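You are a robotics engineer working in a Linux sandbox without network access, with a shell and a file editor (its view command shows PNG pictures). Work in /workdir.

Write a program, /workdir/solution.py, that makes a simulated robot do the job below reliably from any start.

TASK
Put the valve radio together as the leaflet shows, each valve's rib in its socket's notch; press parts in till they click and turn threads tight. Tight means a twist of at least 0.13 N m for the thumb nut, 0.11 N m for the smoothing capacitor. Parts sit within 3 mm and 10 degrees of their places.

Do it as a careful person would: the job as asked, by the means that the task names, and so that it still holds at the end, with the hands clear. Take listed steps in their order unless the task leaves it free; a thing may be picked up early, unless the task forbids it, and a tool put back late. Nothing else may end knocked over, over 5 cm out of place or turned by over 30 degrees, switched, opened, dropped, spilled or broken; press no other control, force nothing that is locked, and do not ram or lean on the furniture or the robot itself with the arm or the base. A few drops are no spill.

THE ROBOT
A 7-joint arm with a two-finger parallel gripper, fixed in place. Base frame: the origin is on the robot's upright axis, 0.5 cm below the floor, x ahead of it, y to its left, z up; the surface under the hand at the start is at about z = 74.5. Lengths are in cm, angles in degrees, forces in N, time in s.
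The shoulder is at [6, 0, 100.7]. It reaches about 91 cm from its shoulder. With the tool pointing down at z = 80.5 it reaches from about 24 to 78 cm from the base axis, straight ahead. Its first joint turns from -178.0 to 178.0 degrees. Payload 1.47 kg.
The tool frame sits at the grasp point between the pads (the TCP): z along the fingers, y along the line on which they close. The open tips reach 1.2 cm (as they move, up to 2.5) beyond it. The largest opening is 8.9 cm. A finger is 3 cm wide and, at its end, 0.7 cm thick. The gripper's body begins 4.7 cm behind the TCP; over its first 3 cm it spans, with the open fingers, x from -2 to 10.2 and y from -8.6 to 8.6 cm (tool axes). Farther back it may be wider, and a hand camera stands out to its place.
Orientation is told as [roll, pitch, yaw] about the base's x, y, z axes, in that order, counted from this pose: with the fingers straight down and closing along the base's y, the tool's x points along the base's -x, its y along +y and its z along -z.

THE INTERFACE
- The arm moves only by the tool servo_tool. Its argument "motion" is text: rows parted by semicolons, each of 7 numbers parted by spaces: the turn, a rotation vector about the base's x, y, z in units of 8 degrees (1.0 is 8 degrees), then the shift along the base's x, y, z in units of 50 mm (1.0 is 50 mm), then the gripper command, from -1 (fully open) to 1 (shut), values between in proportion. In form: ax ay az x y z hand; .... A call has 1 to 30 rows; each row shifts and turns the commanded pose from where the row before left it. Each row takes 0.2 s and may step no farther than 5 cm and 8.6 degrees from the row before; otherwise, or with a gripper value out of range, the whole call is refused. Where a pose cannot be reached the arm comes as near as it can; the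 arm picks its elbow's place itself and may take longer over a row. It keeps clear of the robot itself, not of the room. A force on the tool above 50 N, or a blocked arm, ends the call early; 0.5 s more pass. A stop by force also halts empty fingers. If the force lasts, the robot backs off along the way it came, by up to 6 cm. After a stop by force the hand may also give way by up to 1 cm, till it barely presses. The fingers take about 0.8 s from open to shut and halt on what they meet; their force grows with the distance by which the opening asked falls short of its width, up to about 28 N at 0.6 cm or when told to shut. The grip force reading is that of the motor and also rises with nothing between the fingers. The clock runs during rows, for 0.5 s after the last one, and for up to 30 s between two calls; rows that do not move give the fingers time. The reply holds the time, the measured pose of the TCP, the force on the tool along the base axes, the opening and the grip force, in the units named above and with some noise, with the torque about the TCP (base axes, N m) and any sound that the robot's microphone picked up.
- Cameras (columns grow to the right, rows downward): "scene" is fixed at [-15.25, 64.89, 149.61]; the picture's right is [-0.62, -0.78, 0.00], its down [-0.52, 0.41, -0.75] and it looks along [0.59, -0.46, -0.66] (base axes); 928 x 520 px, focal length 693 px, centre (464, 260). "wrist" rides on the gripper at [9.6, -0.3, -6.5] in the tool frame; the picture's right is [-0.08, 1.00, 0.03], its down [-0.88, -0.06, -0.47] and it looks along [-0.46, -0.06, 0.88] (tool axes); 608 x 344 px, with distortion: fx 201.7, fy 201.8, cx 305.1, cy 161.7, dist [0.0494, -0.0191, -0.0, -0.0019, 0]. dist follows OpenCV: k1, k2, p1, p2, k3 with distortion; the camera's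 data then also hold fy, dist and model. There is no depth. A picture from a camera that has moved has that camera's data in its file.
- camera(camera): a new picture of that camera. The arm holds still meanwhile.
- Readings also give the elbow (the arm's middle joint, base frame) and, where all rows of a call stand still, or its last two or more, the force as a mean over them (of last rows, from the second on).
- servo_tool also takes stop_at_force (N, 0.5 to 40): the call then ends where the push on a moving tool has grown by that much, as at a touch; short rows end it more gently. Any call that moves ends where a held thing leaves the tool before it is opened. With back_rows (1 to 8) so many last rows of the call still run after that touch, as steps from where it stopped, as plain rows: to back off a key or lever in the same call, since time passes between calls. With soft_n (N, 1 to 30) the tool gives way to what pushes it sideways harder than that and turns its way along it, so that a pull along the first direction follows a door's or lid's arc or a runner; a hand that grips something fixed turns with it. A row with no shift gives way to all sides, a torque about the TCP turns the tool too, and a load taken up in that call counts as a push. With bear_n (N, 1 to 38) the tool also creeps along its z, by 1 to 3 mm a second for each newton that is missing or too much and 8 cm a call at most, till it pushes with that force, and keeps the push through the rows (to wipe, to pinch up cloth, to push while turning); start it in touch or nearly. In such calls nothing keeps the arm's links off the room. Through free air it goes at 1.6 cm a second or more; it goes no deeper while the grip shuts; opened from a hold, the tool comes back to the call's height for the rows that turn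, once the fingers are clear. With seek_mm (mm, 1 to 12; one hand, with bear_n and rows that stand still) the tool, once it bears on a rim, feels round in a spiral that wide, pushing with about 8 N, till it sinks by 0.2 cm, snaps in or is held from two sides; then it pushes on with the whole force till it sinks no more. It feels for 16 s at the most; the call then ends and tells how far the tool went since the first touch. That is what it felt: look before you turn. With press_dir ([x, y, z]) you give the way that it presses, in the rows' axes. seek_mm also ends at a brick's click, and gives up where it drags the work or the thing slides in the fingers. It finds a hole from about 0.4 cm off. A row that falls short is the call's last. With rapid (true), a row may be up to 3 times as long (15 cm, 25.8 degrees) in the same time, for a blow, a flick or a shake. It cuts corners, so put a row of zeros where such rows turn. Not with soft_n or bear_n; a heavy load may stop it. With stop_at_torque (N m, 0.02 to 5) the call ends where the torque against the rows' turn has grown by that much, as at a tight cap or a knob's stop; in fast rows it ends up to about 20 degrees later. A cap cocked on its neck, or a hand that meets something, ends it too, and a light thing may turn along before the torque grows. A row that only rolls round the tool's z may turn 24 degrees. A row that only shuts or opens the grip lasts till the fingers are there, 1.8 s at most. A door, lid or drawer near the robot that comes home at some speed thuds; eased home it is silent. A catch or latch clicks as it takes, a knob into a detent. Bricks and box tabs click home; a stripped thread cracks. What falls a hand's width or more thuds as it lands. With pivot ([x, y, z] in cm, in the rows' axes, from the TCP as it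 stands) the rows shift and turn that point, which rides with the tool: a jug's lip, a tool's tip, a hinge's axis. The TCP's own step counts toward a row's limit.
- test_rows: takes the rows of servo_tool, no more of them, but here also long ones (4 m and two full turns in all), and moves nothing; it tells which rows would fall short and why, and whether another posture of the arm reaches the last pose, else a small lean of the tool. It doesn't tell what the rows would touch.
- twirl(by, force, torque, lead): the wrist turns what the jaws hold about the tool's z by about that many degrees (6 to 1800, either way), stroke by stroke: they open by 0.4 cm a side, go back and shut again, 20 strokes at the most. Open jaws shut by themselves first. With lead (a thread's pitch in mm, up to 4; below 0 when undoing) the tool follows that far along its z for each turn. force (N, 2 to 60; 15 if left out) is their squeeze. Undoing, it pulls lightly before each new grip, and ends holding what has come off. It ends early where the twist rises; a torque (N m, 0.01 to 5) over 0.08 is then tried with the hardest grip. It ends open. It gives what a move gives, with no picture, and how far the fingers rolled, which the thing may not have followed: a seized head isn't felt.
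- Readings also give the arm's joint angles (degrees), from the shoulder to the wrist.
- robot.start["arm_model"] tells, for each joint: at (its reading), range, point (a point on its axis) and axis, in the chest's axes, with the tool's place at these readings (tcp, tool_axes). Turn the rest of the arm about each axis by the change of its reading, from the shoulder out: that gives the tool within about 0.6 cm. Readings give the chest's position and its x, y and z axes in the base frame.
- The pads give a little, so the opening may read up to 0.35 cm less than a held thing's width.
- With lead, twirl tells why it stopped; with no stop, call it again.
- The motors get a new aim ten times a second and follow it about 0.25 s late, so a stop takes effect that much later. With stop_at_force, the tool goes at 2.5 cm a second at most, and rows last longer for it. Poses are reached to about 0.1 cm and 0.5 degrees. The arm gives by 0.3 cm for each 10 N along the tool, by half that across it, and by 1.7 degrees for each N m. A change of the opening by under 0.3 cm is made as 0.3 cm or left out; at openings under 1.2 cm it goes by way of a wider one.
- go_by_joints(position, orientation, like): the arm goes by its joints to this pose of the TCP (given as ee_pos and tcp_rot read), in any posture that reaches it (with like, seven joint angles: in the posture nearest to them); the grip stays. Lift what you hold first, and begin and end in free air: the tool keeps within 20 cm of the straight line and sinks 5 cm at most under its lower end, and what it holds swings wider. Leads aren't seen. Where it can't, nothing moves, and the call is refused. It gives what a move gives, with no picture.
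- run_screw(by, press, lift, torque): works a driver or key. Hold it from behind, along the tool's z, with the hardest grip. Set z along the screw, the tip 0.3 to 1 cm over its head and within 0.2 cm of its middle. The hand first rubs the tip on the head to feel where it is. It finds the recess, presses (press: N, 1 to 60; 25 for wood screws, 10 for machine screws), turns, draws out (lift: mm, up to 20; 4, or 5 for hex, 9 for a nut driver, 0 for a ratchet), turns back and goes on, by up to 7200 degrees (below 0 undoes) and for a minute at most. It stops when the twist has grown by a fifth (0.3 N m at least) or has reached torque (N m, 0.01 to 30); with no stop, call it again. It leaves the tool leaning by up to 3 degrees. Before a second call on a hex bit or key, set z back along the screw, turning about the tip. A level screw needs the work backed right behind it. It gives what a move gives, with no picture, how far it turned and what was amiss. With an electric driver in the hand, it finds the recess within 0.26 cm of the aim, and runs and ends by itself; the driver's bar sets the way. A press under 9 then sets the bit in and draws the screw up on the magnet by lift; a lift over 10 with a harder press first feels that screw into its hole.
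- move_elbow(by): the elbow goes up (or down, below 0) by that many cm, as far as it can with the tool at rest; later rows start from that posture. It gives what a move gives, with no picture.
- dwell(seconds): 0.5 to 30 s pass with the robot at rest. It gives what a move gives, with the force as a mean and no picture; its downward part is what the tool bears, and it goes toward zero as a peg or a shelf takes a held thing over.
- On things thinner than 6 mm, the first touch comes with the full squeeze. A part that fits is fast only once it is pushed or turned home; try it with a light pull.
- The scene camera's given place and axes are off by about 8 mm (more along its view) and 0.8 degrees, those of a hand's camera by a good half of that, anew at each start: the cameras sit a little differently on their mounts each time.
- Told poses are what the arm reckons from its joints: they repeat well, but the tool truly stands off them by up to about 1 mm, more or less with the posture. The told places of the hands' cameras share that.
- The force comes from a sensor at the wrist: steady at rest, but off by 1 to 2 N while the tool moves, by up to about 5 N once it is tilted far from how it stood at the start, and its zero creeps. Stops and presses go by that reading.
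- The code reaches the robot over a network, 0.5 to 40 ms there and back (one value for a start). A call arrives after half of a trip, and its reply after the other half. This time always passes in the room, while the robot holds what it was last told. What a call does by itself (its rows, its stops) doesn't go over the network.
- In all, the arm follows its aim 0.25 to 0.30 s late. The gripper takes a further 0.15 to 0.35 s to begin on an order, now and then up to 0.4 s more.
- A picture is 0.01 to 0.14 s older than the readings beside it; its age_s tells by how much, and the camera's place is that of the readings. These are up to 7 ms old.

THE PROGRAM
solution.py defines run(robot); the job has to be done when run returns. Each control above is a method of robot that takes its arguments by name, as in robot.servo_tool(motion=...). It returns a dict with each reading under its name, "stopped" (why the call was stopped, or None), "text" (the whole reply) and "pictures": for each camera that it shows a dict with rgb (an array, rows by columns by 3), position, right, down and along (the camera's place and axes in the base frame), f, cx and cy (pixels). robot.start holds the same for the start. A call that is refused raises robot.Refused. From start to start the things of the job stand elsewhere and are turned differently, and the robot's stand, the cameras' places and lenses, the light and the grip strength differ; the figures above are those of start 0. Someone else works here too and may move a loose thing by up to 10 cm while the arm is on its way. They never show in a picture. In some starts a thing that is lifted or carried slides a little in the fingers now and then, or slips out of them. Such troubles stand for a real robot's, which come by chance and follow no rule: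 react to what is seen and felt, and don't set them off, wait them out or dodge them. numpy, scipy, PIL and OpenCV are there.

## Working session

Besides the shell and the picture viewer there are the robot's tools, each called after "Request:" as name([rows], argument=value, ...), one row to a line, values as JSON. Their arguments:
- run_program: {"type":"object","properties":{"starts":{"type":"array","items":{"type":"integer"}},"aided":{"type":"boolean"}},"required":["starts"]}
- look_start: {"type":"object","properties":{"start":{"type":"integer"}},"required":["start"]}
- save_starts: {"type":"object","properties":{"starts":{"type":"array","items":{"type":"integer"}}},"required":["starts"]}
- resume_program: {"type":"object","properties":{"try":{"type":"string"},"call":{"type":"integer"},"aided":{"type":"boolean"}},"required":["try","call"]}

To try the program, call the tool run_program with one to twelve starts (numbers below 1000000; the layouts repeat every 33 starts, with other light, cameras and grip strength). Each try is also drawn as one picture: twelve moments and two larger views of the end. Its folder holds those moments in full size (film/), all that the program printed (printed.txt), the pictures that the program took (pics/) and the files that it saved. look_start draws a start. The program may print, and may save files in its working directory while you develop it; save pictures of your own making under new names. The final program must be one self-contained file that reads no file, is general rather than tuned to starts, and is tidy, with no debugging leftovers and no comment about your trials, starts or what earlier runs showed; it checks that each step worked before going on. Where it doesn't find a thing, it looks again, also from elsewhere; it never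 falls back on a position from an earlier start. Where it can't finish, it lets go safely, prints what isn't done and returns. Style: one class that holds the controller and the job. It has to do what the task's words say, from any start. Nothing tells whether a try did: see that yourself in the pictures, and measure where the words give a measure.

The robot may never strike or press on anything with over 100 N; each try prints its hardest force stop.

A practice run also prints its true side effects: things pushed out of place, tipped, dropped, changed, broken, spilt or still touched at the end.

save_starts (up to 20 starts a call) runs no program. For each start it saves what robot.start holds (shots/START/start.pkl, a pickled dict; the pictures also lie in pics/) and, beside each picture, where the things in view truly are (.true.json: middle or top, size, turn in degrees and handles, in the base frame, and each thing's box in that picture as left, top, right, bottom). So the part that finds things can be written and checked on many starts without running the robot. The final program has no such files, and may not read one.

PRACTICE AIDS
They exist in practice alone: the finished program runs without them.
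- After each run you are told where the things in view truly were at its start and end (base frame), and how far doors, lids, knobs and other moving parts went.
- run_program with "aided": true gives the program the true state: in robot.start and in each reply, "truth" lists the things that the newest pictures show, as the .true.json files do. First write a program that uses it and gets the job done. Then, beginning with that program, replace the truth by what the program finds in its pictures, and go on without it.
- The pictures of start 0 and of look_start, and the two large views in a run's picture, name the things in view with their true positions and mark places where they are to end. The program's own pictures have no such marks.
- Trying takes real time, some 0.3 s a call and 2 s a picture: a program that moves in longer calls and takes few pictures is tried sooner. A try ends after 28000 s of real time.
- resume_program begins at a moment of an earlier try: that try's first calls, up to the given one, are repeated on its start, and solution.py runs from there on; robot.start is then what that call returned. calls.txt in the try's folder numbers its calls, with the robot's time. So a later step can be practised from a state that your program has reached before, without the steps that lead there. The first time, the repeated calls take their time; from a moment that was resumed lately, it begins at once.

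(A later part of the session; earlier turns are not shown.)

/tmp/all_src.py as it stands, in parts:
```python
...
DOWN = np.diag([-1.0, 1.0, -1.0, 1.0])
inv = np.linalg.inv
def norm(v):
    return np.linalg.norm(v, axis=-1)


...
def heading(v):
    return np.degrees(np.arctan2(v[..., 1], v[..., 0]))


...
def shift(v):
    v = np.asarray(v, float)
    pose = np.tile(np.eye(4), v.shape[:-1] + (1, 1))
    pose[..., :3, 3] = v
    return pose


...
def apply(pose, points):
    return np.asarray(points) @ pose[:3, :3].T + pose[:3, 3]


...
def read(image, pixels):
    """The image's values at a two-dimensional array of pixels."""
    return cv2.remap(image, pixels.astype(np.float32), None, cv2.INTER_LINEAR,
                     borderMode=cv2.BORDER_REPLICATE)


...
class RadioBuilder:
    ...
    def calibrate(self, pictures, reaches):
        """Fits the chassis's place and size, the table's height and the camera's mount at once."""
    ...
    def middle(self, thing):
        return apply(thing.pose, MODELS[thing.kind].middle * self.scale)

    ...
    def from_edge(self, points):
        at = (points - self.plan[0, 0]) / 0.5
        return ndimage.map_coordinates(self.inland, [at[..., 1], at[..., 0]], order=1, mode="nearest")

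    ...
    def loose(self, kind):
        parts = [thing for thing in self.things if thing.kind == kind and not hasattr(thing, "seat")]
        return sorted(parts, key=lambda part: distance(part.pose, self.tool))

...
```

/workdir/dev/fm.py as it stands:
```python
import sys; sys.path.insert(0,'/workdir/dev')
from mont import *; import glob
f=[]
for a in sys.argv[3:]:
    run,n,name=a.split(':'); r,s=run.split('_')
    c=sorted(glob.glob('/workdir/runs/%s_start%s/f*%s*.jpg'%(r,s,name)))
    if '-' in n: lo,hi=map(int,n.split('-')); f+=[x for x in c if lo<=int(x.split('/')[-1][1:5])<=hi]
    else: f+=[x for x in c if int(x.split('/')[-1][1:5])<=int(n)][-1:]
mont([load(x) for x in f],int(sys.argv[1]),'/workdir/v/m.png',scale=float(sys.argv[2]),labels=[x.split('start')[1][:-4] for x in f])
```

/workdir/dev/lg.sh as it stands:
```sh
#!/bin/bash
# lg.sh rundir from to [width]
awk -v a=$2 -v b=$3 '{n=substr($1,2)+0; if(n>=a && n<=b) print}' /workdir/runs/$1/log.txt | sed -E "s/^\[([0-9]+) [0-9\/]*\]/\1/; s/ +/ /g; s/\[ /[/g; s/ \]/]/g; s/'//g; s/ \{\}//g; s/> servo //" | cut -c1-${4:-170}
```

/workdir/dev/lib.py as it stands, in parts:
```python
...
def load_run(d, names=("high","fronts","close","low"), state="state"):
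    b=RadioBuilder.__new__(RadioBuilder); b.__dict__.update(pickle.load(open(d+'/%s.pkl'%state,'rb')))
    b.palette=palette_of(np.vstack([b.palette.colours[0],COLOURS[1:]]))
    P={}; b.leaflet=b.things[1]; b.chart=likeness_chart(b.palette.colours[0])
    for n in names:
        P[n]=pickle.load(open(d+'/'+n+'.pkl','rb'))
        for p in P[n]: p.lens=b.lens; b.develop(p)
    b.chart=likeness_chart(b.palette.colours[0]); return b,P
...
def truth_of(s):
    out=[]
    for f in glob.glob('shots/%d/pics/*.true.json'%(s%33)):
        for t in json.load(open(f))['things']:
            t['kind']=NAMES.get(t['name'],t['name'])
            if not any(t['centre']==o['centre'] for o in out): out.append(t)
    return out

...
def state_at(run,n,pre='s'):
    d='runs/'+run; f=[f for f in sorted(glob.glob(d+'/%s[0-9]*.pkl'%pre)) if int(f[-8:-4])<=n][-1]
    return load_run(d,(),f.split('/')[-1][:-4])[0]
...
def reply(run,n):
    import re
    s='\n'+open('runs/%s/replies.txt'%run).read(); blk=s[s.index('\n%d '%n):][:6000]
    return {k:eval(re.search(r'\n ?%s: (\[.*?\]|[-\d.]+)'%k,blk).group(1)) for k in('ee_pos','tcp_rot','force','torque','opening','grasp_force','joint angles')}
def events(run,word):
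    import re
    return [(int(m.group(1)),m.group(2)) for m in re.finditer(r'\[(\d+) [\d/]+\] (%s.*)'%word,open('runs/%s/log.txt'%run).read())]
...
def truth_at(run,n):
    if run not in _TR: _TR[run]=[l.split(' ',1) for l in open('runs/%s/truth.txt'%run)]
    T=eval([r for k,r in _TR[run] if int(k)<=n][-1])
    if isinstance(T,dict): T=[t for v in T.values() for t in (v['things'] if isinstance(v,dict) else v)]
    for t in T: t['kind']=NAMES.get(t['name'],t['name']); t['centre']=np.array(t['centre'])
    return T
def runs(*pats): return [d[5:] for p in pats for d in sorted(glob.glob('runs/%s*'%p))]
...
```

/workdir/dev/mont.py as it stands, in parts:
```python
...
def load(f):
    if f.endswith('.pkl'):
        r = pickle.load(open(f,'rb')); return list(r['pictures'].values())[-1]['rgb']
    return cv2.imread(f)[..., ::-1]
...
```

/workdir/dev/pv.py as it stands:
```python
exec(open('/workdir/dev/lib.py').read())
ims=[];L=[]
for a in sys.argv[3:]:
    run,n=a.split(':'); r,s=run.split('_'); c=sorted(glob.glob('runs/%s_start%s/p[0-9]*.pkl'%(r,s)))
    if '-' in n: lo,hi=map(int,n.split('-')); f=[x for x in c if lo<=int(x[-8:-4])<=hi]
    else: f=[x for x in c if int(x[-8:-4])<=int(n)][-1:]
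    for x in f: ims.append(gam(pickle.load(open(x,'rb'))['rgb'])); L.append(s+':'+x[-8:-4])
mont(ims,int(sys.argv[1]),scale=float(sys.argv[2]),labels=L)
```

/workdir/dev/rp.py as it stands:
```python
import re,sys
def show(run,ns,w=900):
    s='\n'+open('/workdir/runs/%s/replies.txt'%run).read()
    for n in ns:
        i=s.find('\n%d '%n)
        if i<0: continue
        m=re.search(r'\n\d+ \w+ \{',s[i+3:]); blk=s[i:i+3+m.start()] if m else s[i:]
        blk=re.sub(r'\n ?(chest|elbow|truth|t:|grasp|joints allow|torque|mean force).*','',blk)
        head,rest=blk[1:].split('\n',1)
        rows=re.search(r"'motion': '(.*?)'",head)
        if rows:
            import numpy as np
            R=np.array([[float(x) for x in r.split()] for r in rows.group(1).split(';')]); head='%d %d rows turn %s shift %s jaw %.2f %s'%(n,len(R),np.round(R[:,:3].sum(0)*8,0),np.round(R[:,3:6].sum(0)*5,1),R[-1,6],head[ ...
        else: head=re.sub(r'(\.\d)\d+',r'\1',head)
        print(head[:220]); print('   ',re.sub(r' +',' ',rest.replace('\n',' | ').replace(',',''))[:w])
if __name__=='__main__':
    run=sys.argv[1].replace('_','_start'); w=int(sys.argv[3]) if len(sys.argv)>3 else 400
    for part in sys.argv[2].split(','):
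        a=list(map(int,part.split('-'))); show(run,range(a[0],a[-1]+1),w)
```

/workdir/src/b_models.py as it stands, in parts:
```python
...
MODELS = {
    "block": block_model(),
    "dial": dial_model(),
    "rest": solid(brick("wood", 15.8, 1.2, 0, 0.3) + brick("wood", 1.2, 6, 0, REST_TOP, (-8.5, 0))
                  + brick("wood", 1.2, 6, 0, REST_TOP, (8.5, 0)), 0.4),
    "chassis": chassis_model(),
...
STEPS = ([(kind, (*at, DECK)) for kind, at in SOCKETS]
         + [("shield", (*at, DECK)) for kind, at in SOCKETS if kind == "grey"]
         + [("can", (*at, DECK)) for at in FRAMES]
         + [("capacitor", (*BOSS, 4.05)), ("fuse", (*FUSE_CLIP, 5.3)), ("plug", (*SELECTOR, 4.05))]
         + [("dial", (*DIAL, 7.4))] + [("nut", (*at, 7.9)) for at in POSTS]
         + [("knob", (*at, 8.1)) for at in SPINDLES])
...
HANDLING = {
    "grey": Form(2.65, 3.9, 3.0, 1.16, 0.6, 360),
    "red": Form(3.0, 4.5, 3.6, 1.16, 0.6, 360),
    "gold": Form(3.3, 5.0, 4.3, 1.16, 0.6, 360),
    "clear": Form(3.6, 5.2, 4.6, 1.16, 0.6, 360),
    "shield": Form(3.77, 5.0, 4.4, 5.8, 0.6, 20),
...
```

```bash
cd /workdir && cat dev/cal.py; cat dev/lib.py
```

```text
import os; os.environ['OMP_NUM_THREADS']=os.environ['OPENBLAS_NUM_THREADS']='1'
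exec(open('/workdir/dev/lib.py').read()); cv2.setNumThreads(1); log=lambda *a:None
def one(r):
    out=[]
    for dz in (0,-1.5,1.5):
        b,P=load_run('runs/'+r); b.things=b.things[:1]; z=truth_at(r,20)[0]['foot_top_z'][0]; e0=b.eye_fix[2,3]
        for p in sum(P.values(),[]): p.told=p.told@shift((dz+e0*(dz!=0))*Z+dz*0.3*Y)
        b.eye_fix=np.eye(4); b.table=74.5; b.scale=0.975; [b.develop(p) for p in sum(P.values(),[])]
        b.chassis.pose=turned(shift((0.4,-0.4,74.5-b.chassis.pose[2,3]))@b.chassis.pose,Z,1.5)
        b.calibrate(P['high'],(5,3,2)); z1=b.table
        for k,reach in enumerate((14,20,28)):
            s=b.calibrate(P['high']+P['fronts']+P['close'],(reach,10,6,3,2))
            if s>0.6: break
        out.append('%.1f>%.2f s%.2f k%d'%(z1-z,b.table-z,s,k))
    print(r[9:],' | '.join(out),flush=True)
from multiprocessing import Pool
with Pool(2) as p: p.map(one,runs(*sys.argv[1:]),1)
import glob, pickle, json, os, sys, time
sys.path.insert(0,'/workdir/dev'); os.chdir('/workdir')
from mont import mont
_src=''.join(open(f).read() for f in sorted(glob.glob('/workdir/src/[a-z]_*.py')))
open('/tmp/all_src.py','w').write(_src)
exec(compile(_src,'/tmp/all_src.py','exec'))
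np.set_printoptions(precision=2,suppress=True,linewidth=170)
def gam(im,g=0.7): return (255*(np.clip(im,0,255)/255.)**g).astype(np.uint8)
def draw_fit(p,e,sc=3,box=None,pose=None):
    px=e.pixels if pose is None else project(p.lens,apply(pose,e.points))
    if box is None:
        c=(px.min(0)+px.max(0))/2; h=max((px.max(0)-px.min(0)).max()/2+8,15); box=(c[0]-h,c[1]-h,2*h,2*h); sc=sc*100/(2*h)
    M=np.array([[sc,0,-box[0]*sc],[0,sc,-box[1]*sc]],float)
    im=cv2.warpAffine(gam(p.image),M,(int(round(box[2]*sc)),int(round(box[3]*sc))),flags=cv2.INTER_CUBIC)
    for a,b,w,n in zip(px,e.found,e.weight,e.across):
        good=w>0.3 and abs((a-b)@n)<1
        cv2.circle(im,tuple(np.round((M@[*a,1])*4).astype(int)),4,(0,255,0) if good else (255,0,255),-1,cv2.LINE_AA,2)
    return im
def load_run(d, names=("high","fronts","close","low"), state="state"):
    b=RadioBuilder.__new__(RadioBuilder); b.__dict__.update(pickle.load(open(d+'/%s.pkl'%state,'rb')))
    b.palette=palette_of(np.vstack([b.palette.colours[0],COLOURS[1:]]))
    P={}; b.leaflet=b.things[1]; b.chart=likeness_chart(b.palette.colours[0])
    for n in names:
        P[n]=pickle.load(open(d+'/'+n+'.pkl','rb'))
        for p in P[n]: p.lens=b.lens; b.develop(p)
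    b.chart=likeness_chart(b.palette.colours[0]); return b,P
def survey_dirs():
    out={}
    for d in sorted(glob.glob('runs/*_start*')):
        if os.path.exists(d+'/low.pkl') and os.path.exists(d+'/state.pkl'): out[int(d.split('start')[1])]=d
    return dict(sorted(out.items()))

NAMES={'round shield':'shield','dial plate':'dial','grey radio valve':'grey','red radio valve':'red','gold radio valve':'gold','clear radio valve':'clear','square coil can':'can','cream knob':'knob','thumb nut':'nut','smoothing capacitor':'capacitor','voltage link':'plug','cartridge fuse':'fuse','parts block':'block','radio chassis':'chassis'}
def truth_of(s):
    out=[]
    for f in glob.glob('shots/%d/pics/*.true.json'%(s%33)):
        for t in json.load(open(f))['things']:
            t['kind']=NAMES.get(t['name'],t['name'])
            if not any(t['centre']==o['centre'] for o in out): out.append(t)
    return out

def load23():
    d='runs/007_start23'; C=pickle.load(open(d+'/calib.pkl','rb')); P={}
    class Rb: start=pickle.load(open('shots/23/start.pkl','rb'))
    b=RadioBuilder(Rb); b.gain=np.float32([1,1.03,1.12])*0.85; b.scale=.94; b.table=73.6; b.unknown_height=0
    b.palette=palette_of(np.vstack([(165,160,160),COLOURS[1:]]))
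    b.chassis=Record(kind='chassis',pose=shift([41,30.6,73.6])@turn(Z,-59.4)); b.things=[b.chassis]
    for k in C:
        w=pickle.load(open(f'{d}/{k}.pkl','rb'))['pictures']['wrist']
        P[k]=b.develop(Record(lens=b.lens,rgb=w['rgb'],told=b.camera_pose(w),hand=hand_model(8.9)))
    ch=[p for k,p in P.items() if k[:2]=='ch']; b.calibrate(ch,(8,5,3,2))
    for p in P.values(): b.develop(p)
    b.leaflet=Record(kind='leaflet',pose=b.chassis.pose@shift(60*Y)@turn(X,60)); b.plan=level_grid((41,30),75,.5,b.table); b.inland=b.plan[...,0]*0+9
    b.chart=likeness_chart(b.palette.colours[0]); return b,P

def state_at(run,n,pre='s'):
    d='runs/'+run; f=[f for f in sorted(glob.glob(d+'/%s[0-9]*.pkl'%pre)) if int(f[-8:-4])<=n][-1]
    return load_run(d,(),f.split('/')[-1][:-4])[0]
def pic_at(b,run,n):
    w=pickle.load(open('runs/%s/p%04d.pkl'%(run,n),'rb'))
    p=b.develop(Record(lens=b.lens,rgb=w['rgb'],told=w['told'],hand=hand_model(w['opening']))); p.n=n; p.info=w; return p
def pics_in(b,run,a,z): return [pic_at(b,run,int(f[-8:-4])) for f in sorted(glob.glob('runs/%s/p[0-9]*.pkl'%run)) if a<=int(f[-8:-4])<=z]
def crop(p,pt,half,size=240,g=0.7):
    pt=np.asarray(pt,float); q=apply(inv(p.pose),pt); c=project(p.lens,q); h=half*200/q[2]; sc=size/2/h
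    M=np.array([[-sc,0,size/2+c[0]*sc],[0,-sc,size/2+c[1]*sc]]); return cv2.warpAffine(gam(p.image,g),M,(size,size),flags=cv2.INTER_CUBIC)
def reply(run,n):
    import re
    s='\n'+open('runs/%s/replies.txt'%run).read(); blk=s[s.index('\n%d '%n):][:6000]
    return {k:eval(re.search(r'\n ?%s: (\[.*?\]|[-\d.]+)'%k,blk).group(1)) for k in('ee_pos','tcp_rot','force','torque','opening','grasp_force','joint angles')}
def events(run,word):
    import re
    return [(int(m.group(1)),m.group(2)) for m in re.finditer(r'\[(\d+) [\d/]+\] (%s.*)'%word,open('runs/%s/log.txt'%run).read())]
_TR={}
def truth_at(run,n):
    if run not in _TR: _TR[run]=[l.split(' ',1) for l in open('runs/%s/truth.txt'%run)]
    T=eval([r for k,r in _TR[run] if int(k)<=n][-1])
    if isinstance(T,dict): T=[t for v in T.values() for t in (v['things'] if isinstance(v,dict) else v)]
    for t in T: t['kind']=NAMES.get(t['name'],t['name']); t['centre']=np.array(t['centre'])
    return T
def runs(*pats): return [d[5:] for p in pats for d in sorted(glob.glob('runs/%s*'%p))]
def set_things(b,p):
    b.things=[Record(**t.__dict__) for t in p.info['things']]; b.chassis,b.leaflet=b.things[:2]; b.held=None; b.unknown_height=0
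```

```bash
cd /workdir && cat > dev/cal2.py <<'E'
import os; os.environ['OMP_NUM_THREADS']=os.environ['OPENBLAS_NUM_THREADS']='1'
exec(open('/workdir/dev/lib.py').read()); cv2.setNumThreads(1); log=lambda *a:None
import re
def one(r):
    b,P=load_run('runs/'+r); b.things=b.things[:1]; T=truth_at(r,20)[0]; z=T['foot_top_z'][0]
    D=[float(x[1].split()[-1]) for x in events(r,'DONE') if x[1].split()[1] in('shield','dial','nut')]
    out=['%.2f sc%.3f'%(b.table-z,b.scale)]
    for reach in ((4,3,2),(3,2,2)):
        s=b.calibrate(P['high']+P['fronts']+P['close'],reach)
        out.append('%.2f sc%.3f s%.2f'%(b.table-z,b.scale,s))
    print(r[4:],'touch %.2f'%np.median(D or [9]),'true sc %.3f'%(max(T['size'])/36),' | '.join(out),b.eye_fix[:3,3],flush=True)
from multiprocessing import Pool
with Pool(2) as p: p.map(one,runs(*sys.argv[1:]),1)
E
nproc; timeout 550 python3 dev/cal2.py 017
```

```text
2
start45 touch 0.00 true sc 0.994 -0.04 sc0.994 | -0.03 sc0.994 s0.82 | -0.03 sc0.994 s0.82 [ 0.47 -0.24 -0.46]
start46 touch -0.03 true sc 0.992 0.02 sc0.989 | 0.02 sc0.989 s0.83 | 0.02 sc0.989 s0.83 [0.18 0.16 0.34]
start47 touch 0.00 true sc 0.939 0.00 sc0.937 | 0.00 sc0.937 s0.84 | 0.00 sc0.937 s0.84 [ 0.07 -0.04  0.06]
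start48 touch 0.02 true sc 0.969 0.01 sc0.969 | 0.01 sc0.969 s0.83 | 0.01 sc0.969 s0.83 [-0.06  0.07  0.21]
start49 touch -0.07 true sc 0.978 0.02 sc0.976 | 0.01 sc0.976 s0.75 | 0.01 sc0.976 s0.75 [ 0.17 -0.05  0.05]
start50 touch 9.00 true sc 0.975 0.09 sc0.973 | 0.09 sc0.973 s0.81 | 0.09 sc0.973 s0.81 [-0.05 -0.55 -0.1 ]
start51 touch -0.19 true sc 0.967 0.12 sc0.971 | 0.12 sc0.971 s0.80 | 0.12 sc0.971 s0.80 [0.37 0.02 0.41]
start52 touch -0.07 true sc 1.031 0.03 sc1.029 | 0.03 sc1.029 s0.83 | 0.03 sc1.029 s0.83 [ 0.16 -0.17  0.16]
start53 touch -0.05 true sc 1.014 0.08 sc1.016 | 0.08 sc1.016 s0.81 | 0.08 sc1.016 s0.81 [0.1  0.32 0.52]
start54 touch -0.02 true sc 1.019 0.08 sc1.018 | 0.07 sc1.018 s0.81 | 0.07 sc1.018 s0.81 [ 0.51 -0.16  0.92]
start55 touch 0.04 true sc 1.011 -0.01 sc1.010 | -0.01 sc1.010 s0.78 | -0.01 sc1.010 s0.78 [-0.04  0.08 -0.19]
start56 touch 9.00 true sc 0.942 -0.01 sc0.942 | -0.01 sc0.942 s0.84 | -0.01 sc0.942 s0.84 [-0.3  -0.11 -0.36]
```

```bash
cd /workdir && python3 - <<'E'
exec(open('/workdir/dev/lib.py').read())
R=collections.defaultdict(list)
for r in runs('017','016'):
    ev=events(r,'DONE')
    if len(ev)<17: continue
    C=truth_at(r,20)[0]; z=C['foot_top_z'][0]; sc=max(C['size'])/36
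    for n in range(200,ev[-1][0]+5,60):
        for t in truth_at(r,n):
            f,top=(np.array(t['foot_top_z'])-z)/sc
            st=[p[2] for k,p in STEPS if k==t['kind']]
            if st and abs(f-st[0]-MODELS[t['kind']].low[2]*0+(0.5*(t['kind']=='fuse')))<0.25 and norm((t['centre']-C['centre'])[:2])<19 and (t['tilt']<3 or t['kind']=='fuse'): R[t['kind']].append((f,top))
for k,v in R.items(): print(k,len(v),np.mean(v,0),np.std(v,0),[p[2]+MODELS[k].high[2] for kk,p in STEPS if kk==k][0])
print(truth_at('017_start45',1000)[:3])
E
```

```text
grey 460 [4.03 9.84] [0.03 0.04] 9.7
red 199 [ 4.03 10.82] [0.03 0.04] 10.77
gold 186 [ 4.03 11.64] [0.03 0.05] 11.55
clear 169 [ 4.03 12.64] [0.03 0.04] 12.4
shield 311 [ 4.02 10.62] [0.03 0.04] 10.614999999999998
can 252 [ 4.08 10.13] [0.04 0.04] 10.045
capacitor 101 [ 4.14 10.83] [0.04 0.05] 10.765
dial 55 [7.4  7.91] [0.04 0.04] 7.915
nut 63 [7.92 9.11] [0.06 0.06] 9.115
knob 19 [ 8.16 10.08] [0.08 0.06] 10.014999999999999
plug 6 [4.15 7.43] [0.01 0.01] 7.25
[{'name': 'radio chassis', 'centre': array([37.8, -1.7, 79.1]), 'size': [35.8, 19.9, 9.4], 'yaw': -93.0, 'tilt': 0, 'foot_top_z': [74.5, 83.8], 'kind': 'chassis'}, {'name': 'round shield', 'centre': array([45. ,  6. , 81.7]), 'size': [3.8, 3.8, 6.6], 'yaw': -174.0, 'tilt': 0, 'foot_top_z': [78.5, 85.0], 'kind': 'shield'}, {'name': 'round shield', 'centre': array([45.3, 12.3, 81.7]), 'size': [3.8, 3.8, 6.6], 'yaw': -27.0, 'tilt': 0, 'foot_top_z': [78.5, 85.0], 'kind': 'shield'}]
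```

```bash
cd /workdir && dev/lg.sh 017_start47 240 365 200 | cut -c1-150; rm -f v/m.png; python3 dev/fm.py 6 0.8 017_47:255:last 017_47:271:last 017_47:287:last; ls runs/017_start47/f02[4-9]* runs/017_start47/f03[0-5]*
```

```text
243 top at 0.15
244 DONE grey True 0.15
250 look red [(0.8, 0.84, 86)] [28.67 40.39 75.92] 
250 plan red 7.13 lean 28.56 58.0 to [19.04 58.76 74.6] 0.0
255 last look 0.04 [-0.01 0.]
255 TROUBLE the red has been moved [(mount, 1874), (insert, 1854), (make_ready, 1751), (take, 1670)]
260 chassis 0.56 0.83 [-0.05 0.02] -0.03
266 look red [(0.8, 0.83, 86)] [28.67 40.38 75.94] 
266 plan red 8.32 lean 28.33 58.0 to [19.04 58.76 74.6] 0.0
271 last look 0.05 [-0.03 -0.01]
271 TROUBLE the red has been moved [(mount, 1874), (insert, 1854), (make_ready, 1751), (take, 1670)]
276 chassis 0.54 0.82 [0.01 0.03] 0.03
282 look red [(0.8, 0.82, 86)] [28.66 40.38 75.95] 
282 plan red 10.57 lean 21.34 65.0 to [19.04 58.76 74.6] 0.0
287 last look 0.04 [0. 0.02]
287 TROUBLE the red has been moved [(mount, 1874), (insert, 1854), (make_ready, 1751), (take, 1670)]
292 chassis 0.53 0.81 [0. -0.01] -0.04
298 look red [(0.8, 0.83, 86)] [28.66 40.36 75.95] 
298 plan red 12.71 lean 28.39 58.0 to [19.04 58.76 74.6] 0.0
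303 last look 0.09 [-0.02 0.04]
304 TROUBLE the fingers met something beside the red [(mount, 1874), (insert, 1854), (make_ready, 1751), (take, 1672)]
309 chassis 0.55 0.85 [0.02 0.01] 0.06
315 look red [(0.79, 0.82, 86)] [28.67 40.38 75.93] 
315 plan red 14.53 lean 28.19 58.0 to [21.54 58.76 74.6] 0.0
320 last look 0.1 [-0.03 0.07]
321 TROUBLE the fingers met something beside the red [(mount, 1874), (insert, 1854), (make_ready, 1751), (take, 1672)]
326 chassis 0.51 0.78 [0.01 -0.02] -0.01
332 look red [(0.79, 0.83, 86)] [28.68 40.39 75.91] 
332 plan red 16.59 lean 28.23 58.0 to [21.54 58.76 74.6] 0.0
337 last look 0.04 [-0.01 0.]
338 TROUBLE the fingers met something beside the red [(mount, 1874), (insert, 1854), (make_ready, 1751), (take, 1672)]
343 chassis 0.54 0.86 [0.01 -0.01] -0.04
349 look red [(0.76, 0.8, 86)] [28.67 40.38 75.9] 
349 plan red 19.19 lean 28.44 58.0 to [21.54 58.76 74.6] 0.0
354 last look 0.06 [-0.01 0.]
361 put down 0.07
runs/017_start47/f0250_look_red.jpg
runs/017_start47/f0255_last_red.jpg
runs/017_start47/f0260_chassis_chassis.jpg
runs/017_start47/f0266_look_red.jpg
runs/017_start47/f0271_last_red.jpg
runs/017_start47/f0276_chassis_chassis.jpg
runs/017_start47/f0282_look_red.jpg
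runs/017_start47/f0287_last_red.jpg
runs/017_start47/f0292_chassis_chassis.jpg
runs/017_start47/f0298_look_red.jpg
runs/017_start47/f0303_last_red.jpg
runs/017_start47/f0309_chassis_chassis.jpg
runs/017_start47/f0315_look_red.jpg
runs/017_start47/f0320_last_red.jpg
runs/017_start47/f0326_chassis_chassis.jpg
runs/017_start47/f0332_look_red.jpg
runs/017_start47/f0337_last_red.jpg
runs/017_start47/f0343_chassis_chassis.jpg
runs/017_start47/f0349_look_red.jpg
runs/017_start47/f0354_last_red.jpg
```

```bash
cd /workdir && rm -f v/m.png; python3 dev/pv.py 2 1.2 017_47:250 017_47:255 017_47:303 017_47:354; python3 dev/rp.py 017_47 303-304 250;python3 dev/rp.py 017_47 321-321 250; python3 dev/rp.py 017_47 355-357 250
```

```text
304 9 rows turn [-0.  0. -0.] shift [ 0.3 -1.7 -3. ] jaw 0.05 , 'stop_at_force': 6.0} 
    ee_pos: [28.27 42.42 78.03] | tcp_rot: [-0.3 -28.0 -79.6] | force: [-0.4 -0.5 1.2] | opening: 4.23 | joint angles: [67.2 34.7 1.7 100.1 -15.9 70.5 -22.8] | stopped in row 9: the force on the tool changed by as much as was asked; the commanded pose no
321 9 rows turn [0. 0. 0.] shift [ 0.3 -1.6 -3. ] jaw 0.05 , 'stop_at_force': 6.0} 
    ee_pos: [28.34 42.45 78.01] | tcp_rot: [-0.3 -28.0 -79.3] | force: [0.1 -0.2 0.4] | opening: 4.23 | joint angles: [67.3 34.7 1.5 100.2 -16.0 70.3 -23.1] | stopped in row 9: the force on the tool changed by as much as was asked; the commanded pose now
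355 8 rows turn [-0.  0.  0.] shift [ 0.3 -1.5 -2.8] jaw 0.05 , 'stop_at_force': 6.0} 
    ee_pos: [28.38 42.51 77.99] | tcp_rot: [-0.3 -27.8 -79.7] | force: [-0.6 -0.2 4.7] | opening: 4.23 | joint angles: [67.9 34.8 0.8 100.1 -15.3 70.1 -23.2]
356 1 rows turn [0. 0. 0.] shift [0. 0. 0.] jaw 1.00 } 
    ee_pos: [28.41 42.54 78.0] | tcp_rot: [-0.1 -27.8 -79.7] | force: [-1.0 -1.3 6.5] | opening: 2.81 | joint angles: [67.9 34.8 0.8 100.0 -15.5 70.1 -23.1]
357 3 rows turn [0. 0. 0.] shift [0. 0. 3.] jaw 1.00 } 
    ee_pos: [28.38 42.42 80.78] | tcp_rot: [-0.2 -28.2 -79.7] | force: [-0.3 -0.2 -0.9] | opening: 2.81 | joint angles: [67.8 32.1 1.1 99.5 -15.3 73.7 -23.8]
```

View /workdir/v/m.png

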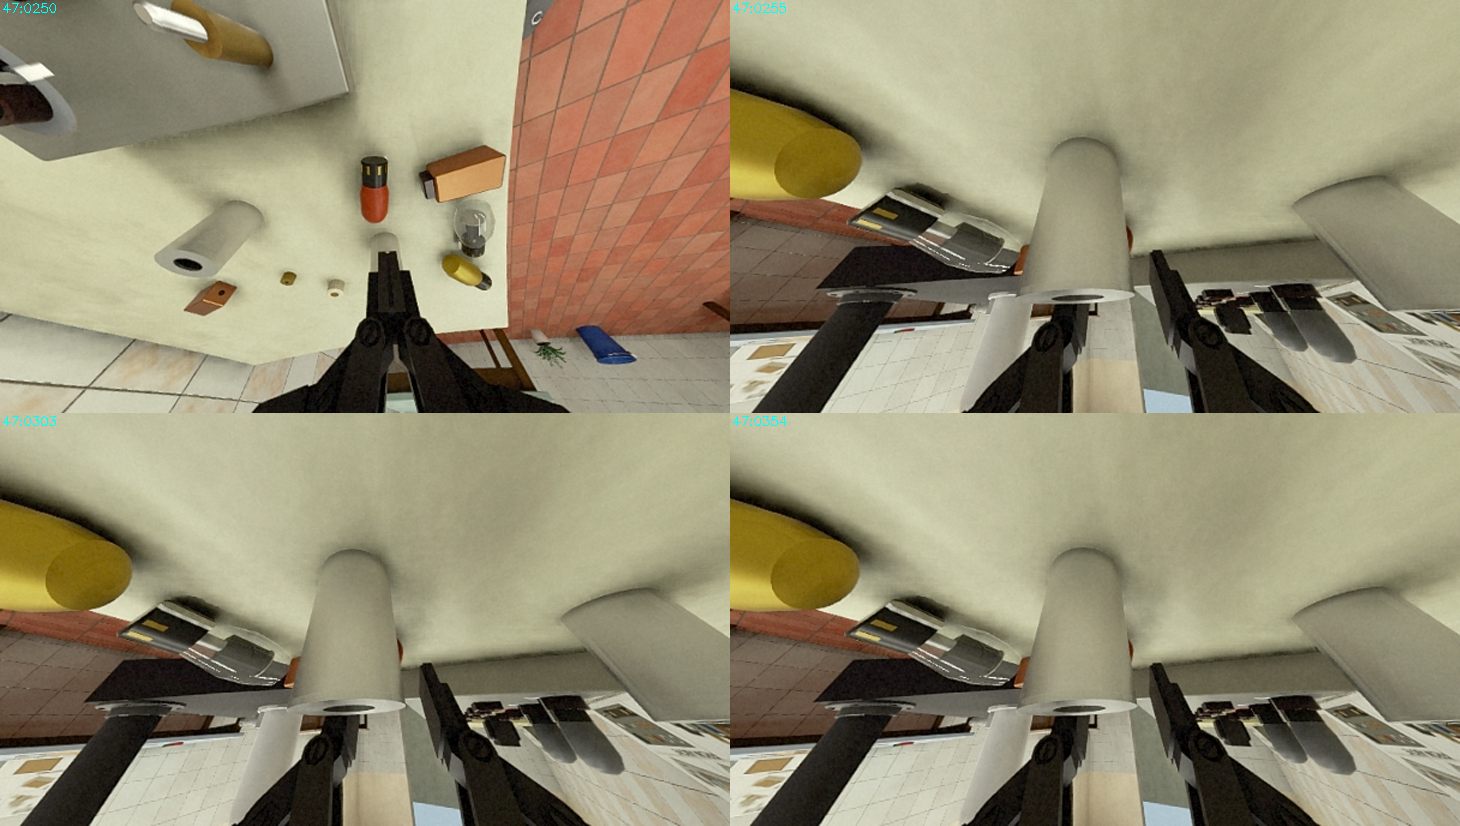

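```bash
cd /workdir && python3 - <<'E'
exec(open('/workdir/dev/lib.py').read())
for n in (353,355,356,357):
    r=reply('017_start47',n); print(n,r['force'],r['torque'])
r=reply('017_start47',355); T=shift(r['ee_pos']); T[:3,:3]=Rotation.from_euler('xyz',r['tcp_rot'],degrees=True).as_matrix(); T=T@DOWN
for t in truth_at('017_start47',349)+truth_at('017_start47',354):
    if norm(t['centre']-T[:3,3])<12: print(t)
rim=np.array([(25.9+1.77*np.cos(a),48.4+1.77*np.sin(a),80.8) for a in np.arange(0,6.28,0.5)])
print(apply(inv(T),rim))
E
```

```text
353 [-0.3, 0.0, -0.4] [-0.05, -0.03, 0.02]
355 [-0.6, -0.2, 4.7] [0.22, 0.06, 0.04]
356 [-1.0, -1.3, 6.5] [0.13, 0.06, 0.04]
357 [-0.3, -0.2, -0.9] [-0.02, -0.03, 0.02]
{'name': 'round shield', 'centre': array([25.9, 48.4, 77.7]), 'size': [3.5, 3.5, 6.2], 'yaw': -139.0, 'tilt': 0, 'foot_top_z': [74.6, 80.8], 'kind': 'shield'}
{'name': 'red radio valve', 'centre': array([28.7, 40.4, 75.9]), 'size': [2.8, 2.8, 6.4], 'yaw': -167.0, 'tilt': 87, 'foot_top_z': [73.8, 78.1], 'kind': 'red'}
{'name': 'clear radio valve', 'centre': array([17.5, 42.9, 76.2]), 'size': [3.4, 3.4, 8.1], 'yaw': 63.0, 'tilt': 83, 'foot_top_z': [73.8, 78.7], 'kind': 'clear'}
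{'name': 'square coil can', 'centre': array([22. , 37.4, 76. ]), 'size': [2.8, 2.8, 5.7], 'yaw': 30.0, 'tilt': 90, 'foot_top_z': [74.6, 77.4], 'kind': 'can'}
{'name': 'round shield', 'centre': array([25.9, 48.4, 77.7]), 'size': [3.5, 3.5, 6.2], 'yaw': -139.0, 'tilt': 0, 'foot_top_z': [74.6, 80.8], 'kind': 'shield'}
{'name': 'red radio valve', 'centre': array([28.7, 40.4, 75.9]), 'size': [2.8, 2.8, 6.4], 'yaw': -167.0, 'tilt': 87, 'foot_top_z': [73.8, 78.1], 'kind': 'red'}
{'name': 'clear radio valve', 'centre': array([17.5, 42.9, 76.2]), 'size': [3.4, 3.4, 8.1], 'yaw': 63.0, 'tilt': 83, 'foot_top_z': [73.8, 78.7], 'kind': 'clear'}
{'name': 'square coil can', 'centre': array([22. , 37.4, 76. ]), 'size': [2.8, 2.8, 5.7], 'yaw': 30.0, 'tilt': 90, 'foot_top_z': [74.6, 77.4], 'kind': 'can'}
[[ 3.93  0.33 -5.25]
 [ 4.7   0.26 -5.66]
 [ 5.35 -0.21 -6.  ]
 [ 5.72 -0.98 -6.19]
 [ 5.73 -1.86 -6.19]
 [ 5.35 -2.62 -5.99]
 [ 4.7  -3.1  -5.64]
 [ 3.93 -3.16 -5.23]
 [ 3.23 -2.79 -4.86]
 [ 2.76 -2.09 -4.62]
 [ 2.65 -1.22 -4.57]
 [ 2.92 -0.4  -4.72]
 [ 3.51  0.17 -5.03]]
```

```bash
cd /workdir && dev/lg.sh 017_start50 300 365 200 | cut -c1-190; cat dev/planv.py; rm -f v/m.png; python3 dev/pv.py 2 1 017_50:349 017_50:352; python3 - <<'E'
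exec(open('/workdir/dev/lib.py').read())
b=state_at('017_start50',352,'t'); p=b.loose('clear')[0]; m=b.middle(p); print(m,norm((m-b.shoulder)[:2]),heading(m-b.shoulder),heading(p.pose[:3,2]),b.table,b.shoulder,b.from_edge(m[None]))
print(apply(inv(b.leaflet.pose),m))
for s in range(33):
    for t in truth_of(s):
        d=np.hypot(t['centre'][0]-6,t['centre'][1])
        if d>76 and t['kind'] in HANDLING: print(s,t['kind'],round(d,1),t['tilt'],end='; ')
E
```

```text
306 put down -0.01
308 REFUSED go_by_joints [108.6 66.5 -18.5 60.4 -39.7 89.1 127.6] [108.6 44.5 -18.5 60.4 -39.7 89.1 127.6] it found no way there; nothing moved
316 look gold [(0.68, 0.86, 0)] [23.07 58.12 76.95] 
319 rib 3.57 0.62
319 plan gold 0.96 lean 0.0 0.0 to [41.06 33.29 77.09] 0.0
323 last look 0.77 [0.01 0.01]
331 in hand gold 0.8 0.84 [0.06 0. -0.18] [-0. -3.15 -0.]
331 rib turn 0.82 [-0.03 -0.01 -4.99]
331 chassis 0.46 0.76 [0.02 -0.01] 0.05
333 LEFT gold 0.24 of 1.16
335 {bear_n: 8} z 83.84 F [-0.6 -0.4 6.8] T [-0.11 0.08 0.01] open 3.11
335 after bear 8 [0.06 0.08 -0.04] [-0.6 -0.4 6.8]
336 {bear_n: 16} z 83.83 F [-3.5 -2.5 17.] T [-0.19 0.21 0.] open 3.11
336 after bear 16 [0.1 0.09 -0.05] [-3.5 -2.5 17.]
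337 {bear_n: 24} z 83.74 F [-5.3 -3.8 23.8] T [-0.24 0.11 -0.02] open 3.11 {heard: snap}
337 after bear 24 [0.03 0.03 -0.14] [-5.3 -3.8 23.8]
338 {bear_n: 1.5} z 83.74 F [0.4 2.4 1.8] T [0.08 -0.14 -0.02] open 3.11
345 top at 0.04
346 DONE gold True 0.04
352 look clear [(0.59, 0.78, 83)] [35.48 76.63 74.81] 
352 TROUBLE there is no way to grip the clear [(mount, 1874), (insert, 1854), (make_ready, 1750)]
357 chassis 0.44 0.88 [-0.02 -0.04] 0.05
363 look clear [(0.56, 0.76, 83)] [35.45 76.6 74.78] 
363 TROUBLE there is no way to grip the clear [(mount, 1874), (insert, 1854), (make_ready, 1750)]
exec(open('/workdir/dev/lib.py').read())
D=survey_dirs(); ims=[]
for s in map(int,sys.argv[1:]):
    b,P=load_run(D[s]); b.things=b.things[:2]; b.unknown_height=0;b.balance(P['high']+P['close']); [b.develop(p) for p in P['low']]; b.map_table(P['low']+P['high'])
    g=level_grid(b.chassis.pose[:2,3],72,0.3,b.table+1)
    im=gam(plan_view(P['low'],[p.image for p in P['low']],g,8)[0]); e=b.from_edge(g); im[np.abs(e)<0.3]=(255,0,255)
    px=lambda c:tuple(np.int32((np.array(c[:2])-g[0,0,:2])/0.3).tolist())
    for t in truth_of(s): cv2.circle(im,px(t['centre']),13,(0,255,0),1)
    for p in P['low']: cv2.circle(im,px(p.pose[:3,3]),3,(255,0,0),-1)
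    ims.append(im[::-1])
mont(ims,3,labels=sys.argv[1:])
[35.48 76.63 74.81] 82.10343246397842 68.95346221110333 -21.276191651951457 73.19405213204573 [  5.99   0.   100.7 ] [27.68]
[-30.32  -0.1    3.4 ]
1 can 82.4 90; 6 shield 76.0 0; 6 can 77.7 90; 7 grey 84.3 89; 8 shield 77.6 0; 8 clear 79.6 83; 10 clear 82.8 83; 11 gold 78.9 90; 13 gold 81.6 90; 14 can 77.3 90; 15 nut 79.4 0; 17 clear 82.1 83; 19 knob 79.1 0; 23 knob 77.6 0; 25 can 81.1 90; 25 nut 76.2 0; 26 grey 76.7 89; 27 clear 76.5 83; 30 red 82.9 87; 30 knob 80.3 0; 
```

View /workdir/v/m.png

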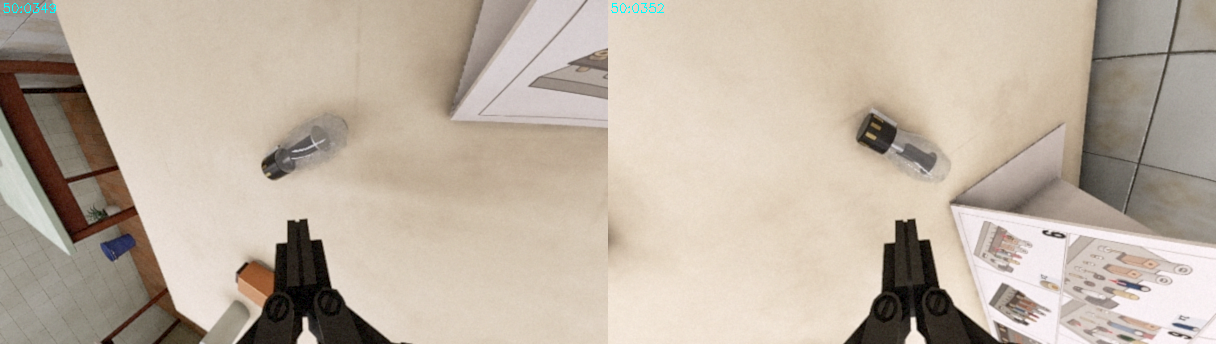

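```bash
cd /workdir && dev/lg.sh 017_start56 90 140 200 | cut -c1-230; python3 dev/rp.py 017_56 126-142 330
```

```text
91 look clear [(0.55, 0.71, 83)] [37.68 68.57 75.14] 
91 stock clear 0.71 [37.68 68.57 75.14] 83.05
97 look fuse [(0.56, 0.32, 89)] [52.34 7.55 75.9] 
97 stock fuse 0.32 [52.34 7.55 75.9] 89.69
103 look grey [(0.72, 0.83, 88)] [53.18 51.12 74.78] 
103 plan grey 6.83 lean 23.37 65.0 to [23.49 48.1 73.59] 0.0
107 last look 0.61 [-0.03 0.11]
113 put down 0.0
122 look grey [(0.74, 0.8, 88)] [17.35 52.72 74.8] 
122 plan grey 6.67 lean 30.18 58.0 to [18.49 60.6 73.59] 0.0
127 last look 0.29 [0.01 -0.07]
133 put down 0.05
135 REFUSED go_by_joints [108.8 59.5 -12.5 67.6 -42.5 82.1 127.7] [108.8 49.5 -12.5 67.6 -42.5 82.1 127.7] it found no way there; nothing moved
136 z 80.30 F [-0.6 -0.3 2.6] T [0.01 0.23 0.04] open 3.91 {stopped: "stopped in row 1: the arm was blocked (arm near the robots body); the commanded pose is now the measured one"}
136 TROUBLE a move was stopped: stopped in row 1: the arm was blocked (arm near the robots body); the commanded pose is now the measured one [(mount, 1874), (insert, 1854), (make_ready, 1733), (locate
138 z 80.30 F [-0.6 -0.2 2.5] T [0. 0.21 0.03] open 3.91 {stopped: "stopped in row 1: the arm was blocked (arm near the robots body); the commanded pose is now the measured one"}
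139 z 80.30 F [-0.8 -0.2 2.4] T [0. 0.19 0.03] open 3.91 {stopped: "stopped in row 1: the arm was blocked (arm near the robots body); the commanded pose is now the measured one"}
139 TROUBLE a move was stopped: stopped in row 1: the arm was blocked (arm near the robots body); the commanded pose is now the measured one [(recover, 1915), (check_chassis, 1468), (look_at, 1107), (
126 1 rows turn [0. 0. 0.] shift [0. 0. 0.] jaw 0.12 } 
    ee_pos: [18.81 55.52 79.24] | tcp_rot: [-0.1 -30.2 -116.6] | force: [0.5 0.3 -0.3] | opening: 3.91 | joint angles: [74.0 59.9 1.0 53.6 4.9 96.2 10.6]
128 9 rows turn [-0. -0. -0.] shift [-0.8 -1.4 -2.8] jaw 0.12 , 'stop_at_force': 6.0} 
    ee_pos: [18.1 54.08 76.55] | tcp_rot: [-0.1 -30.2 -117.1] | force: [0.3 0.5 -0.3] | opening: 3.91 | joint angles: [74.0 57.0 1.2 63.4 5.2 89.3 10.6]
129 1 rows turn [0. 0. 0.] shift [0. 0. 0.] jaw 1.00 } 
    ee_pos: [18.06 54.08 76.51] | tcp_rot: [0.4 -30.1 -117.3] | force: [-0.3 0.9 0.7] | opening: 2.43 | joint angles: [74.3 57.0 1.0 63.4 5.0 89.2 10.9]
130 3 rows turn [0. 0. 0.] shift [0. 0. 3.] jaw 1.00 } 
    ee_pos: [18.05 54.06 79.55] | tcp_rot: [0.4 -30.1 -117.4] | force: [0.2 0.4 -0.9] | opening: 2.43 | joint angles: [74.2 54.4 1.2 63.0 4.8 92.3 11.3]
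131 26 rows turn [ 37. -98. -34.] shift [-1.2  6.8  5.3] jaw 1.00 } 
    ee_pos: [16.85 60.77 84.8] | tcp_rot: [-0.5 57.9 169.4] | force: [-0.8 0.0 2.5] | opening: 2.43 | joint angles: [107.0 51.7 -13.9 74.4 -44.4 80.0 125.1]
132 13 rows turn [-0. -0. -0.] shift [ 0.   0.  -5.6] jaw 1.00 , 'stop_at_force': 5} 
    ee_pos: [16.82 60.75 79.2] | tcp_rot: [-0.4 57.8 169.5] | force: [-0.5 -0.4 2.4] | opening: 2.43 | joint angles: [106.3 57.7 -13.5 72.9 -44.2 77.1 128.4]
133 18 rows turn [ 0. -0. -0.] shift [ 0.   0.  -2.1] jaw 1.00 , 'stop_at_force': 2.5} 
    ee_pos: [16.82 60.8 77.91] | tcp_rot: [-0.4 57.9 169.5] | force: [-0.6 -0.3 3.0] | opening: 2.43 | joint angles: [106.2 59.3 -13.4 72.2 -44.1 76.5 129.1] | stopped in row 14: the force on the tool changed by as much as was asked; the commanded pose now lies on the row's line as far along as the tool got
134 1 rows turn [0. 0. 0.] shift [0. 0. 0.] jaw 0.12 } 
    ee_pos: [16.82 60.8 77.91] | tcp_rot: [-0.4 57.9 169.5] | force: [-0.9 -0.1 2.5] | opening: 3.91 | joint angles: [106.2 59.3 -13.4 72.2 -44.1 76.5 129.1]
135 4 rows turn [0. 0. 0.] shift [-3.8  0.7  2.4] jaw 0.12 } 
    ee_pos: [13.03 61.41 80.28] | tcp_rot: [-0.4 57.8 169.5] | force: [-0.8 -0.3 2.3] | opening: 3.91 | joint angles: [108.8 59.5 -12.5 67.6 -42.5 82.1 127.7]
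136 4 rows turn [ 9.  3. -0.] shift [-0.9  2.5  9.9] jaw 0.12 } 
    ee_pos: [13.04 61.43 80.3] | tcp_rot: [-0.4 57.9 169.4] | force: [-0.6 -0.3 2.6] | opening: 3.91 | joint angles: [108.8 59.5 -12.5 67.5 -42.6 82.1 127.7] | stops so far: 1 | stopped in row 1: the arm was blocked (arm near the robot's body); the commanded pose is now the measured one
137 3 rows turn [0. 0. 0.] shift [0. 0. 0.] jaw 0.12 } 
    ee_pos: [13.04 61.42 80.3] | tcp_rot: [-0.4 57.9 169.5] | force: [-0.6 -0.1 2.4] | opening: 3.91 | joint angles: [108.8 59.5 -12.5 67.5 -42.6 82.1 127.7] | stops so far: 1
138 5 rows turn [0. 0. 0.] shift [ 0. -0.  4.] jaw 0.12 } 
    ee_pos: [13.04 61.43 80.3] | tcp_rot: [-0.4 57.9 169.5] | force: [-0.6 -0.2 2.5] | opening: 3.91 | joint angles: [108.8 59.5 -12.5 67.5 -42.6 82.1 127.7] | stops so far: 2 | stopped in row 1: the arm was blocked (arm near the robot's body); the commanded pose is now the measured one
139 17 rows turn [ 21.  23. -51.] shift [ 26.3 -25.6  17.6] jaw 0.12 } 
    ee_pos: [13.05 61.43 80.3] | tcp_rot: [-0.4 57.9 169.4] | force: [-0.8 -0.2 2.4] | opening: 3.91 | joint angles: [108.8 59.5 -12.5 67.5 -42.6 82.1 127.7] | stops so far: 3 | stopped in row 1: the arm was blocked (arm near the robot's body); the commanded pose is now the measured one
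140 3 rows turn [0. 0. 0.] shift [0. 0. 0.] jaw 0.12 } 
    ee_pos: [13.05 61.43 80.3] | tcp_rot: [-0.4 57.9 169.5] | force: [-0.7 -0.1 2.5] | opening: 3.91 | joint angles: [108.8 59.5 -12.5 67.5 -42.6 82.1 127.7] | stops so far: 3
141 5 rows turn [0. 0. 0.] shift [0. 0. 4.] jaw 0.12 } 
    ee_pos: [13.04 61.42 80.3] | tcp_rot: [-0.4 57.9 169.5] | force: [-0.9 -0.1 2.5] | opening: 3.91 | joint angles: [108.8 59.5 -12.5 67.5 -42.6 82.1 127.7] | stops so far: 4 | stopped in row 1: the arm was blocked (arm near the robot's body); the commanded pose is now the measured one
142 21 rows turn [ 15.  28. -23.] shift [ 23.9 -27.1  17.6] jaw 0.12 } 
    ee_pos: [13.05 61.42 80.3] | tcp_rot: [-0.4 57.9 169.4] | force: [-0.7 0.1 2.4] | opening: 3.91 | joint angles: [108.8 59.5 -12.5 67.5 -42.6 82.1 127.7] | stops so far: 5 | stopped in row 1: the arm was blocked (arm near the robot's body); the commanded pose is now the measured one
```

```bash
cd /workdir && ls runs/017_start56/film | tail -4; python3 - <<'E'
import pickle,glob
for s in (0,1,2,17,23):
    st=pickle.load(open('/workdir/shots/%d/start.pkl'%s,'rb')); print(s,st['pictures']['scene']['position'],st['ee_pos'])
print(st.keys())
E
grep -h REFUSED runs/01[5-7]_*/log.txt | cut -c1-170 | head -30
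```

```text
08_186s.png
09_210s.png
10_248s.png
11_262s.png
0 [-15.25  64.89 149.61] [41.53, 30.21, 109.46]
1 [ 35.95 -83.19 142.77] [41.32, 30.27, 107.1]
2 [ 29.43  75.15 159.32] [38.87, 10.24, 105.83]
17 [-30.19  48.73 160.4 ] [45.98, 5.39, 104.45]
23 [-56.53  92.46 163.79] [41.15, 21.17, 104.15]
dict_keys(['stopped', 'text', 't', 'ee_pos', 'tcp_rot', 'force', 'torque', 'opening', 'grasp_force', 'joint angles', 'elbow', 'chest position', 'chest axes', 'pictures', 'arm_model'])
[39 51/36] REFUSED go_by_joints [ -4.   18.5 114.8 133.6 -42.3  69.9 130.8] [ -4.   -3.5 114.8 133.6 -42.3  69.9 130.8] it found no way there; nothing moved
[246 383/385] REFUSED go_by_joints [110.7  25.9  -0.1 105.2 -49.8  72.2 142.1] [111.08  35.79  -0.52 105.28 -49.58  71.96 141.91] it found no way there; nothing moved
[860 1272/1111] REFUSED go_by_joints [108.3  75.2  -7.8  38.9 -36.8 114.3 134.5] [108.3  53.2  -7.8  38.9 -36.8 114.3 134.5] it found no way there; nothing moved
[215 343/348] REFUSED go_by_joints [106.4  56.5  24.4  79.3 -72.6  99.1 142.6] [106.4  34.5  24.4  79.3 -72.6  99.1 142.6] it found no way there; nothing moved
[791 1291/1106] REFUSED go_by_joints [-30.2 -33.   29.9 163.7  21.3  47.6  -7.7] [-34.29 -41.97  29.65 157.45  21.71  62.22 -10.3 ] it found no way there; nothing moved
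[360 568/591] REFUSED go_by_joints [ 40.5   5.4  24.3 145.  -39.8  64.5  97.2] [ 22.2  -35.69  -1.94 176.81  73.86  24.01  62.2 ] it found no way there; nothing moved
[361 574/594] REFUSED go_by_joints [  9.1 -36.   11.2 176.2  79.5  31.3  59.2] [ 22.2  -25.69  -1.94 176.81  73.86  24.01  62.2 ] it found no way there; nothing moved
[374 594/605] REFUSED go_by_joints [ 39.3   6.9  25.  143.2 -38.7  65.6  98.2] [ 21.9  -35.63  -1.93 176.79  73.96  24.25  61.74] it found no way there; nothing moved
[375 600/607] REFUSED go_by_joints [  9.2 -36.   11.2 176.2  80.   31.3  58.7] [ 21.9  -25.63  -1.93 176.79  73.96  24.25  61.74] it found no way there; nothing moved
[388 620/619] REFUSED go_by_joints [ 40.3   6.9  24.2 143.3 -38.7  65.6  98.4] [ 20.07 -34.31  -1.74 175.51  70.3   26.07  61.35] it found no way there; nothing moved
[389 626/622] REFUSED go_by_joints [ 11.9 -34.1   6.3 175.   74.3  30.3  58.8] [ 20.07 -24.31  -1.74 175.51  70.3   26.07  61.35] it found no way there; nothing moved
[405 648/635] REFUSED go_by_joints [ 39.8 -22.8  16.6 159.7 -35.5  45.8  58. ] [ 22.31 -25.61  -1.93 176.78  73.81  23.93  62.26] it found no way there; nothing moved
[292 440/504] REFUSED go_by_joints [ 57.2 -18.9  -5.2 160.   40.   30.4  89.8] [ 60.84 -23.4  -16.03 177.   107.33  -7.45  73.08] it found no way there; nothing moved
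[993 1858/1720] REFUSED go_by_joints [-34.9 -49.8  61.  159.9  49.8  60.9 162. ] [-39.56 -59.74  60.02 157.01  51.73  72.36 158.04] it found no way there; nothing moved
[996 1861/1722] REFUSED go_by_joints [-34.9 -49.8  61.  159.9  49.8  60.9 162. ] [-39.56 -59.74  60.02 157.01  51.73  72.36 158.04] it found no way there; nothing moved
[999 1864/1724] REFUSED go_by_joints [-34.9 -49.8  61.  159.9  49.8  60.9 162. ] [ 53.5  -33.12   0.25 149.69 -33.95  62.32  94.25] it found no way there; nothing moved
[1002 1866/1726] REFUSED go_by_joints [-34.9 -49.8  61.  159.9  49.8  60.9 162. ] [-39.56 -59.74  60.02 157.01  51.73  72.36 158.04] it found no way there; nothing moved
[308 504/528] REFUSED go_by_joints [108.6  66.5 -18.5  60.4 -39.7  89.1 127.6] [108.6  44.5 -18.5  60.4 -39.7  89.1 127.6] it found no way there; nothing moved
[135 244/337] REFUSED go_by_joints [108.8  59.5 -12.5  67.6 -42.5  82.1 127.7] [108.8  49.5 -12.5  67.6 -42.5  82.1 127.7] it found no way there; nothing moved
[144 251/341] REFUSED go_by_joints [108.8  59.5 -12.5  67.5 -42.6  82.1 127.7] [109.66  49.31 -12.52  75.73 -44.02  83.48 126.38] it found no way there; nothing moved
[147 254/342] REFUSED go_by_joints [108.8  59.5 -12.5  67.5 -42.6  82.1 127.7] [108.8  49.5 -12.5  67.5 -42.6  82.1 127.7] it found no way there; nothing moved
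[153 259/345] REFUSED go_by_joints [108.8  59.5 -12.5  67.5 -42.6  82.1 127.7] [108.8  49.5 -12.5  67.5 -42.6  82.1 127.7] it found no way there; nothing moved
```

View /workdir/runs/017_start56/film.png

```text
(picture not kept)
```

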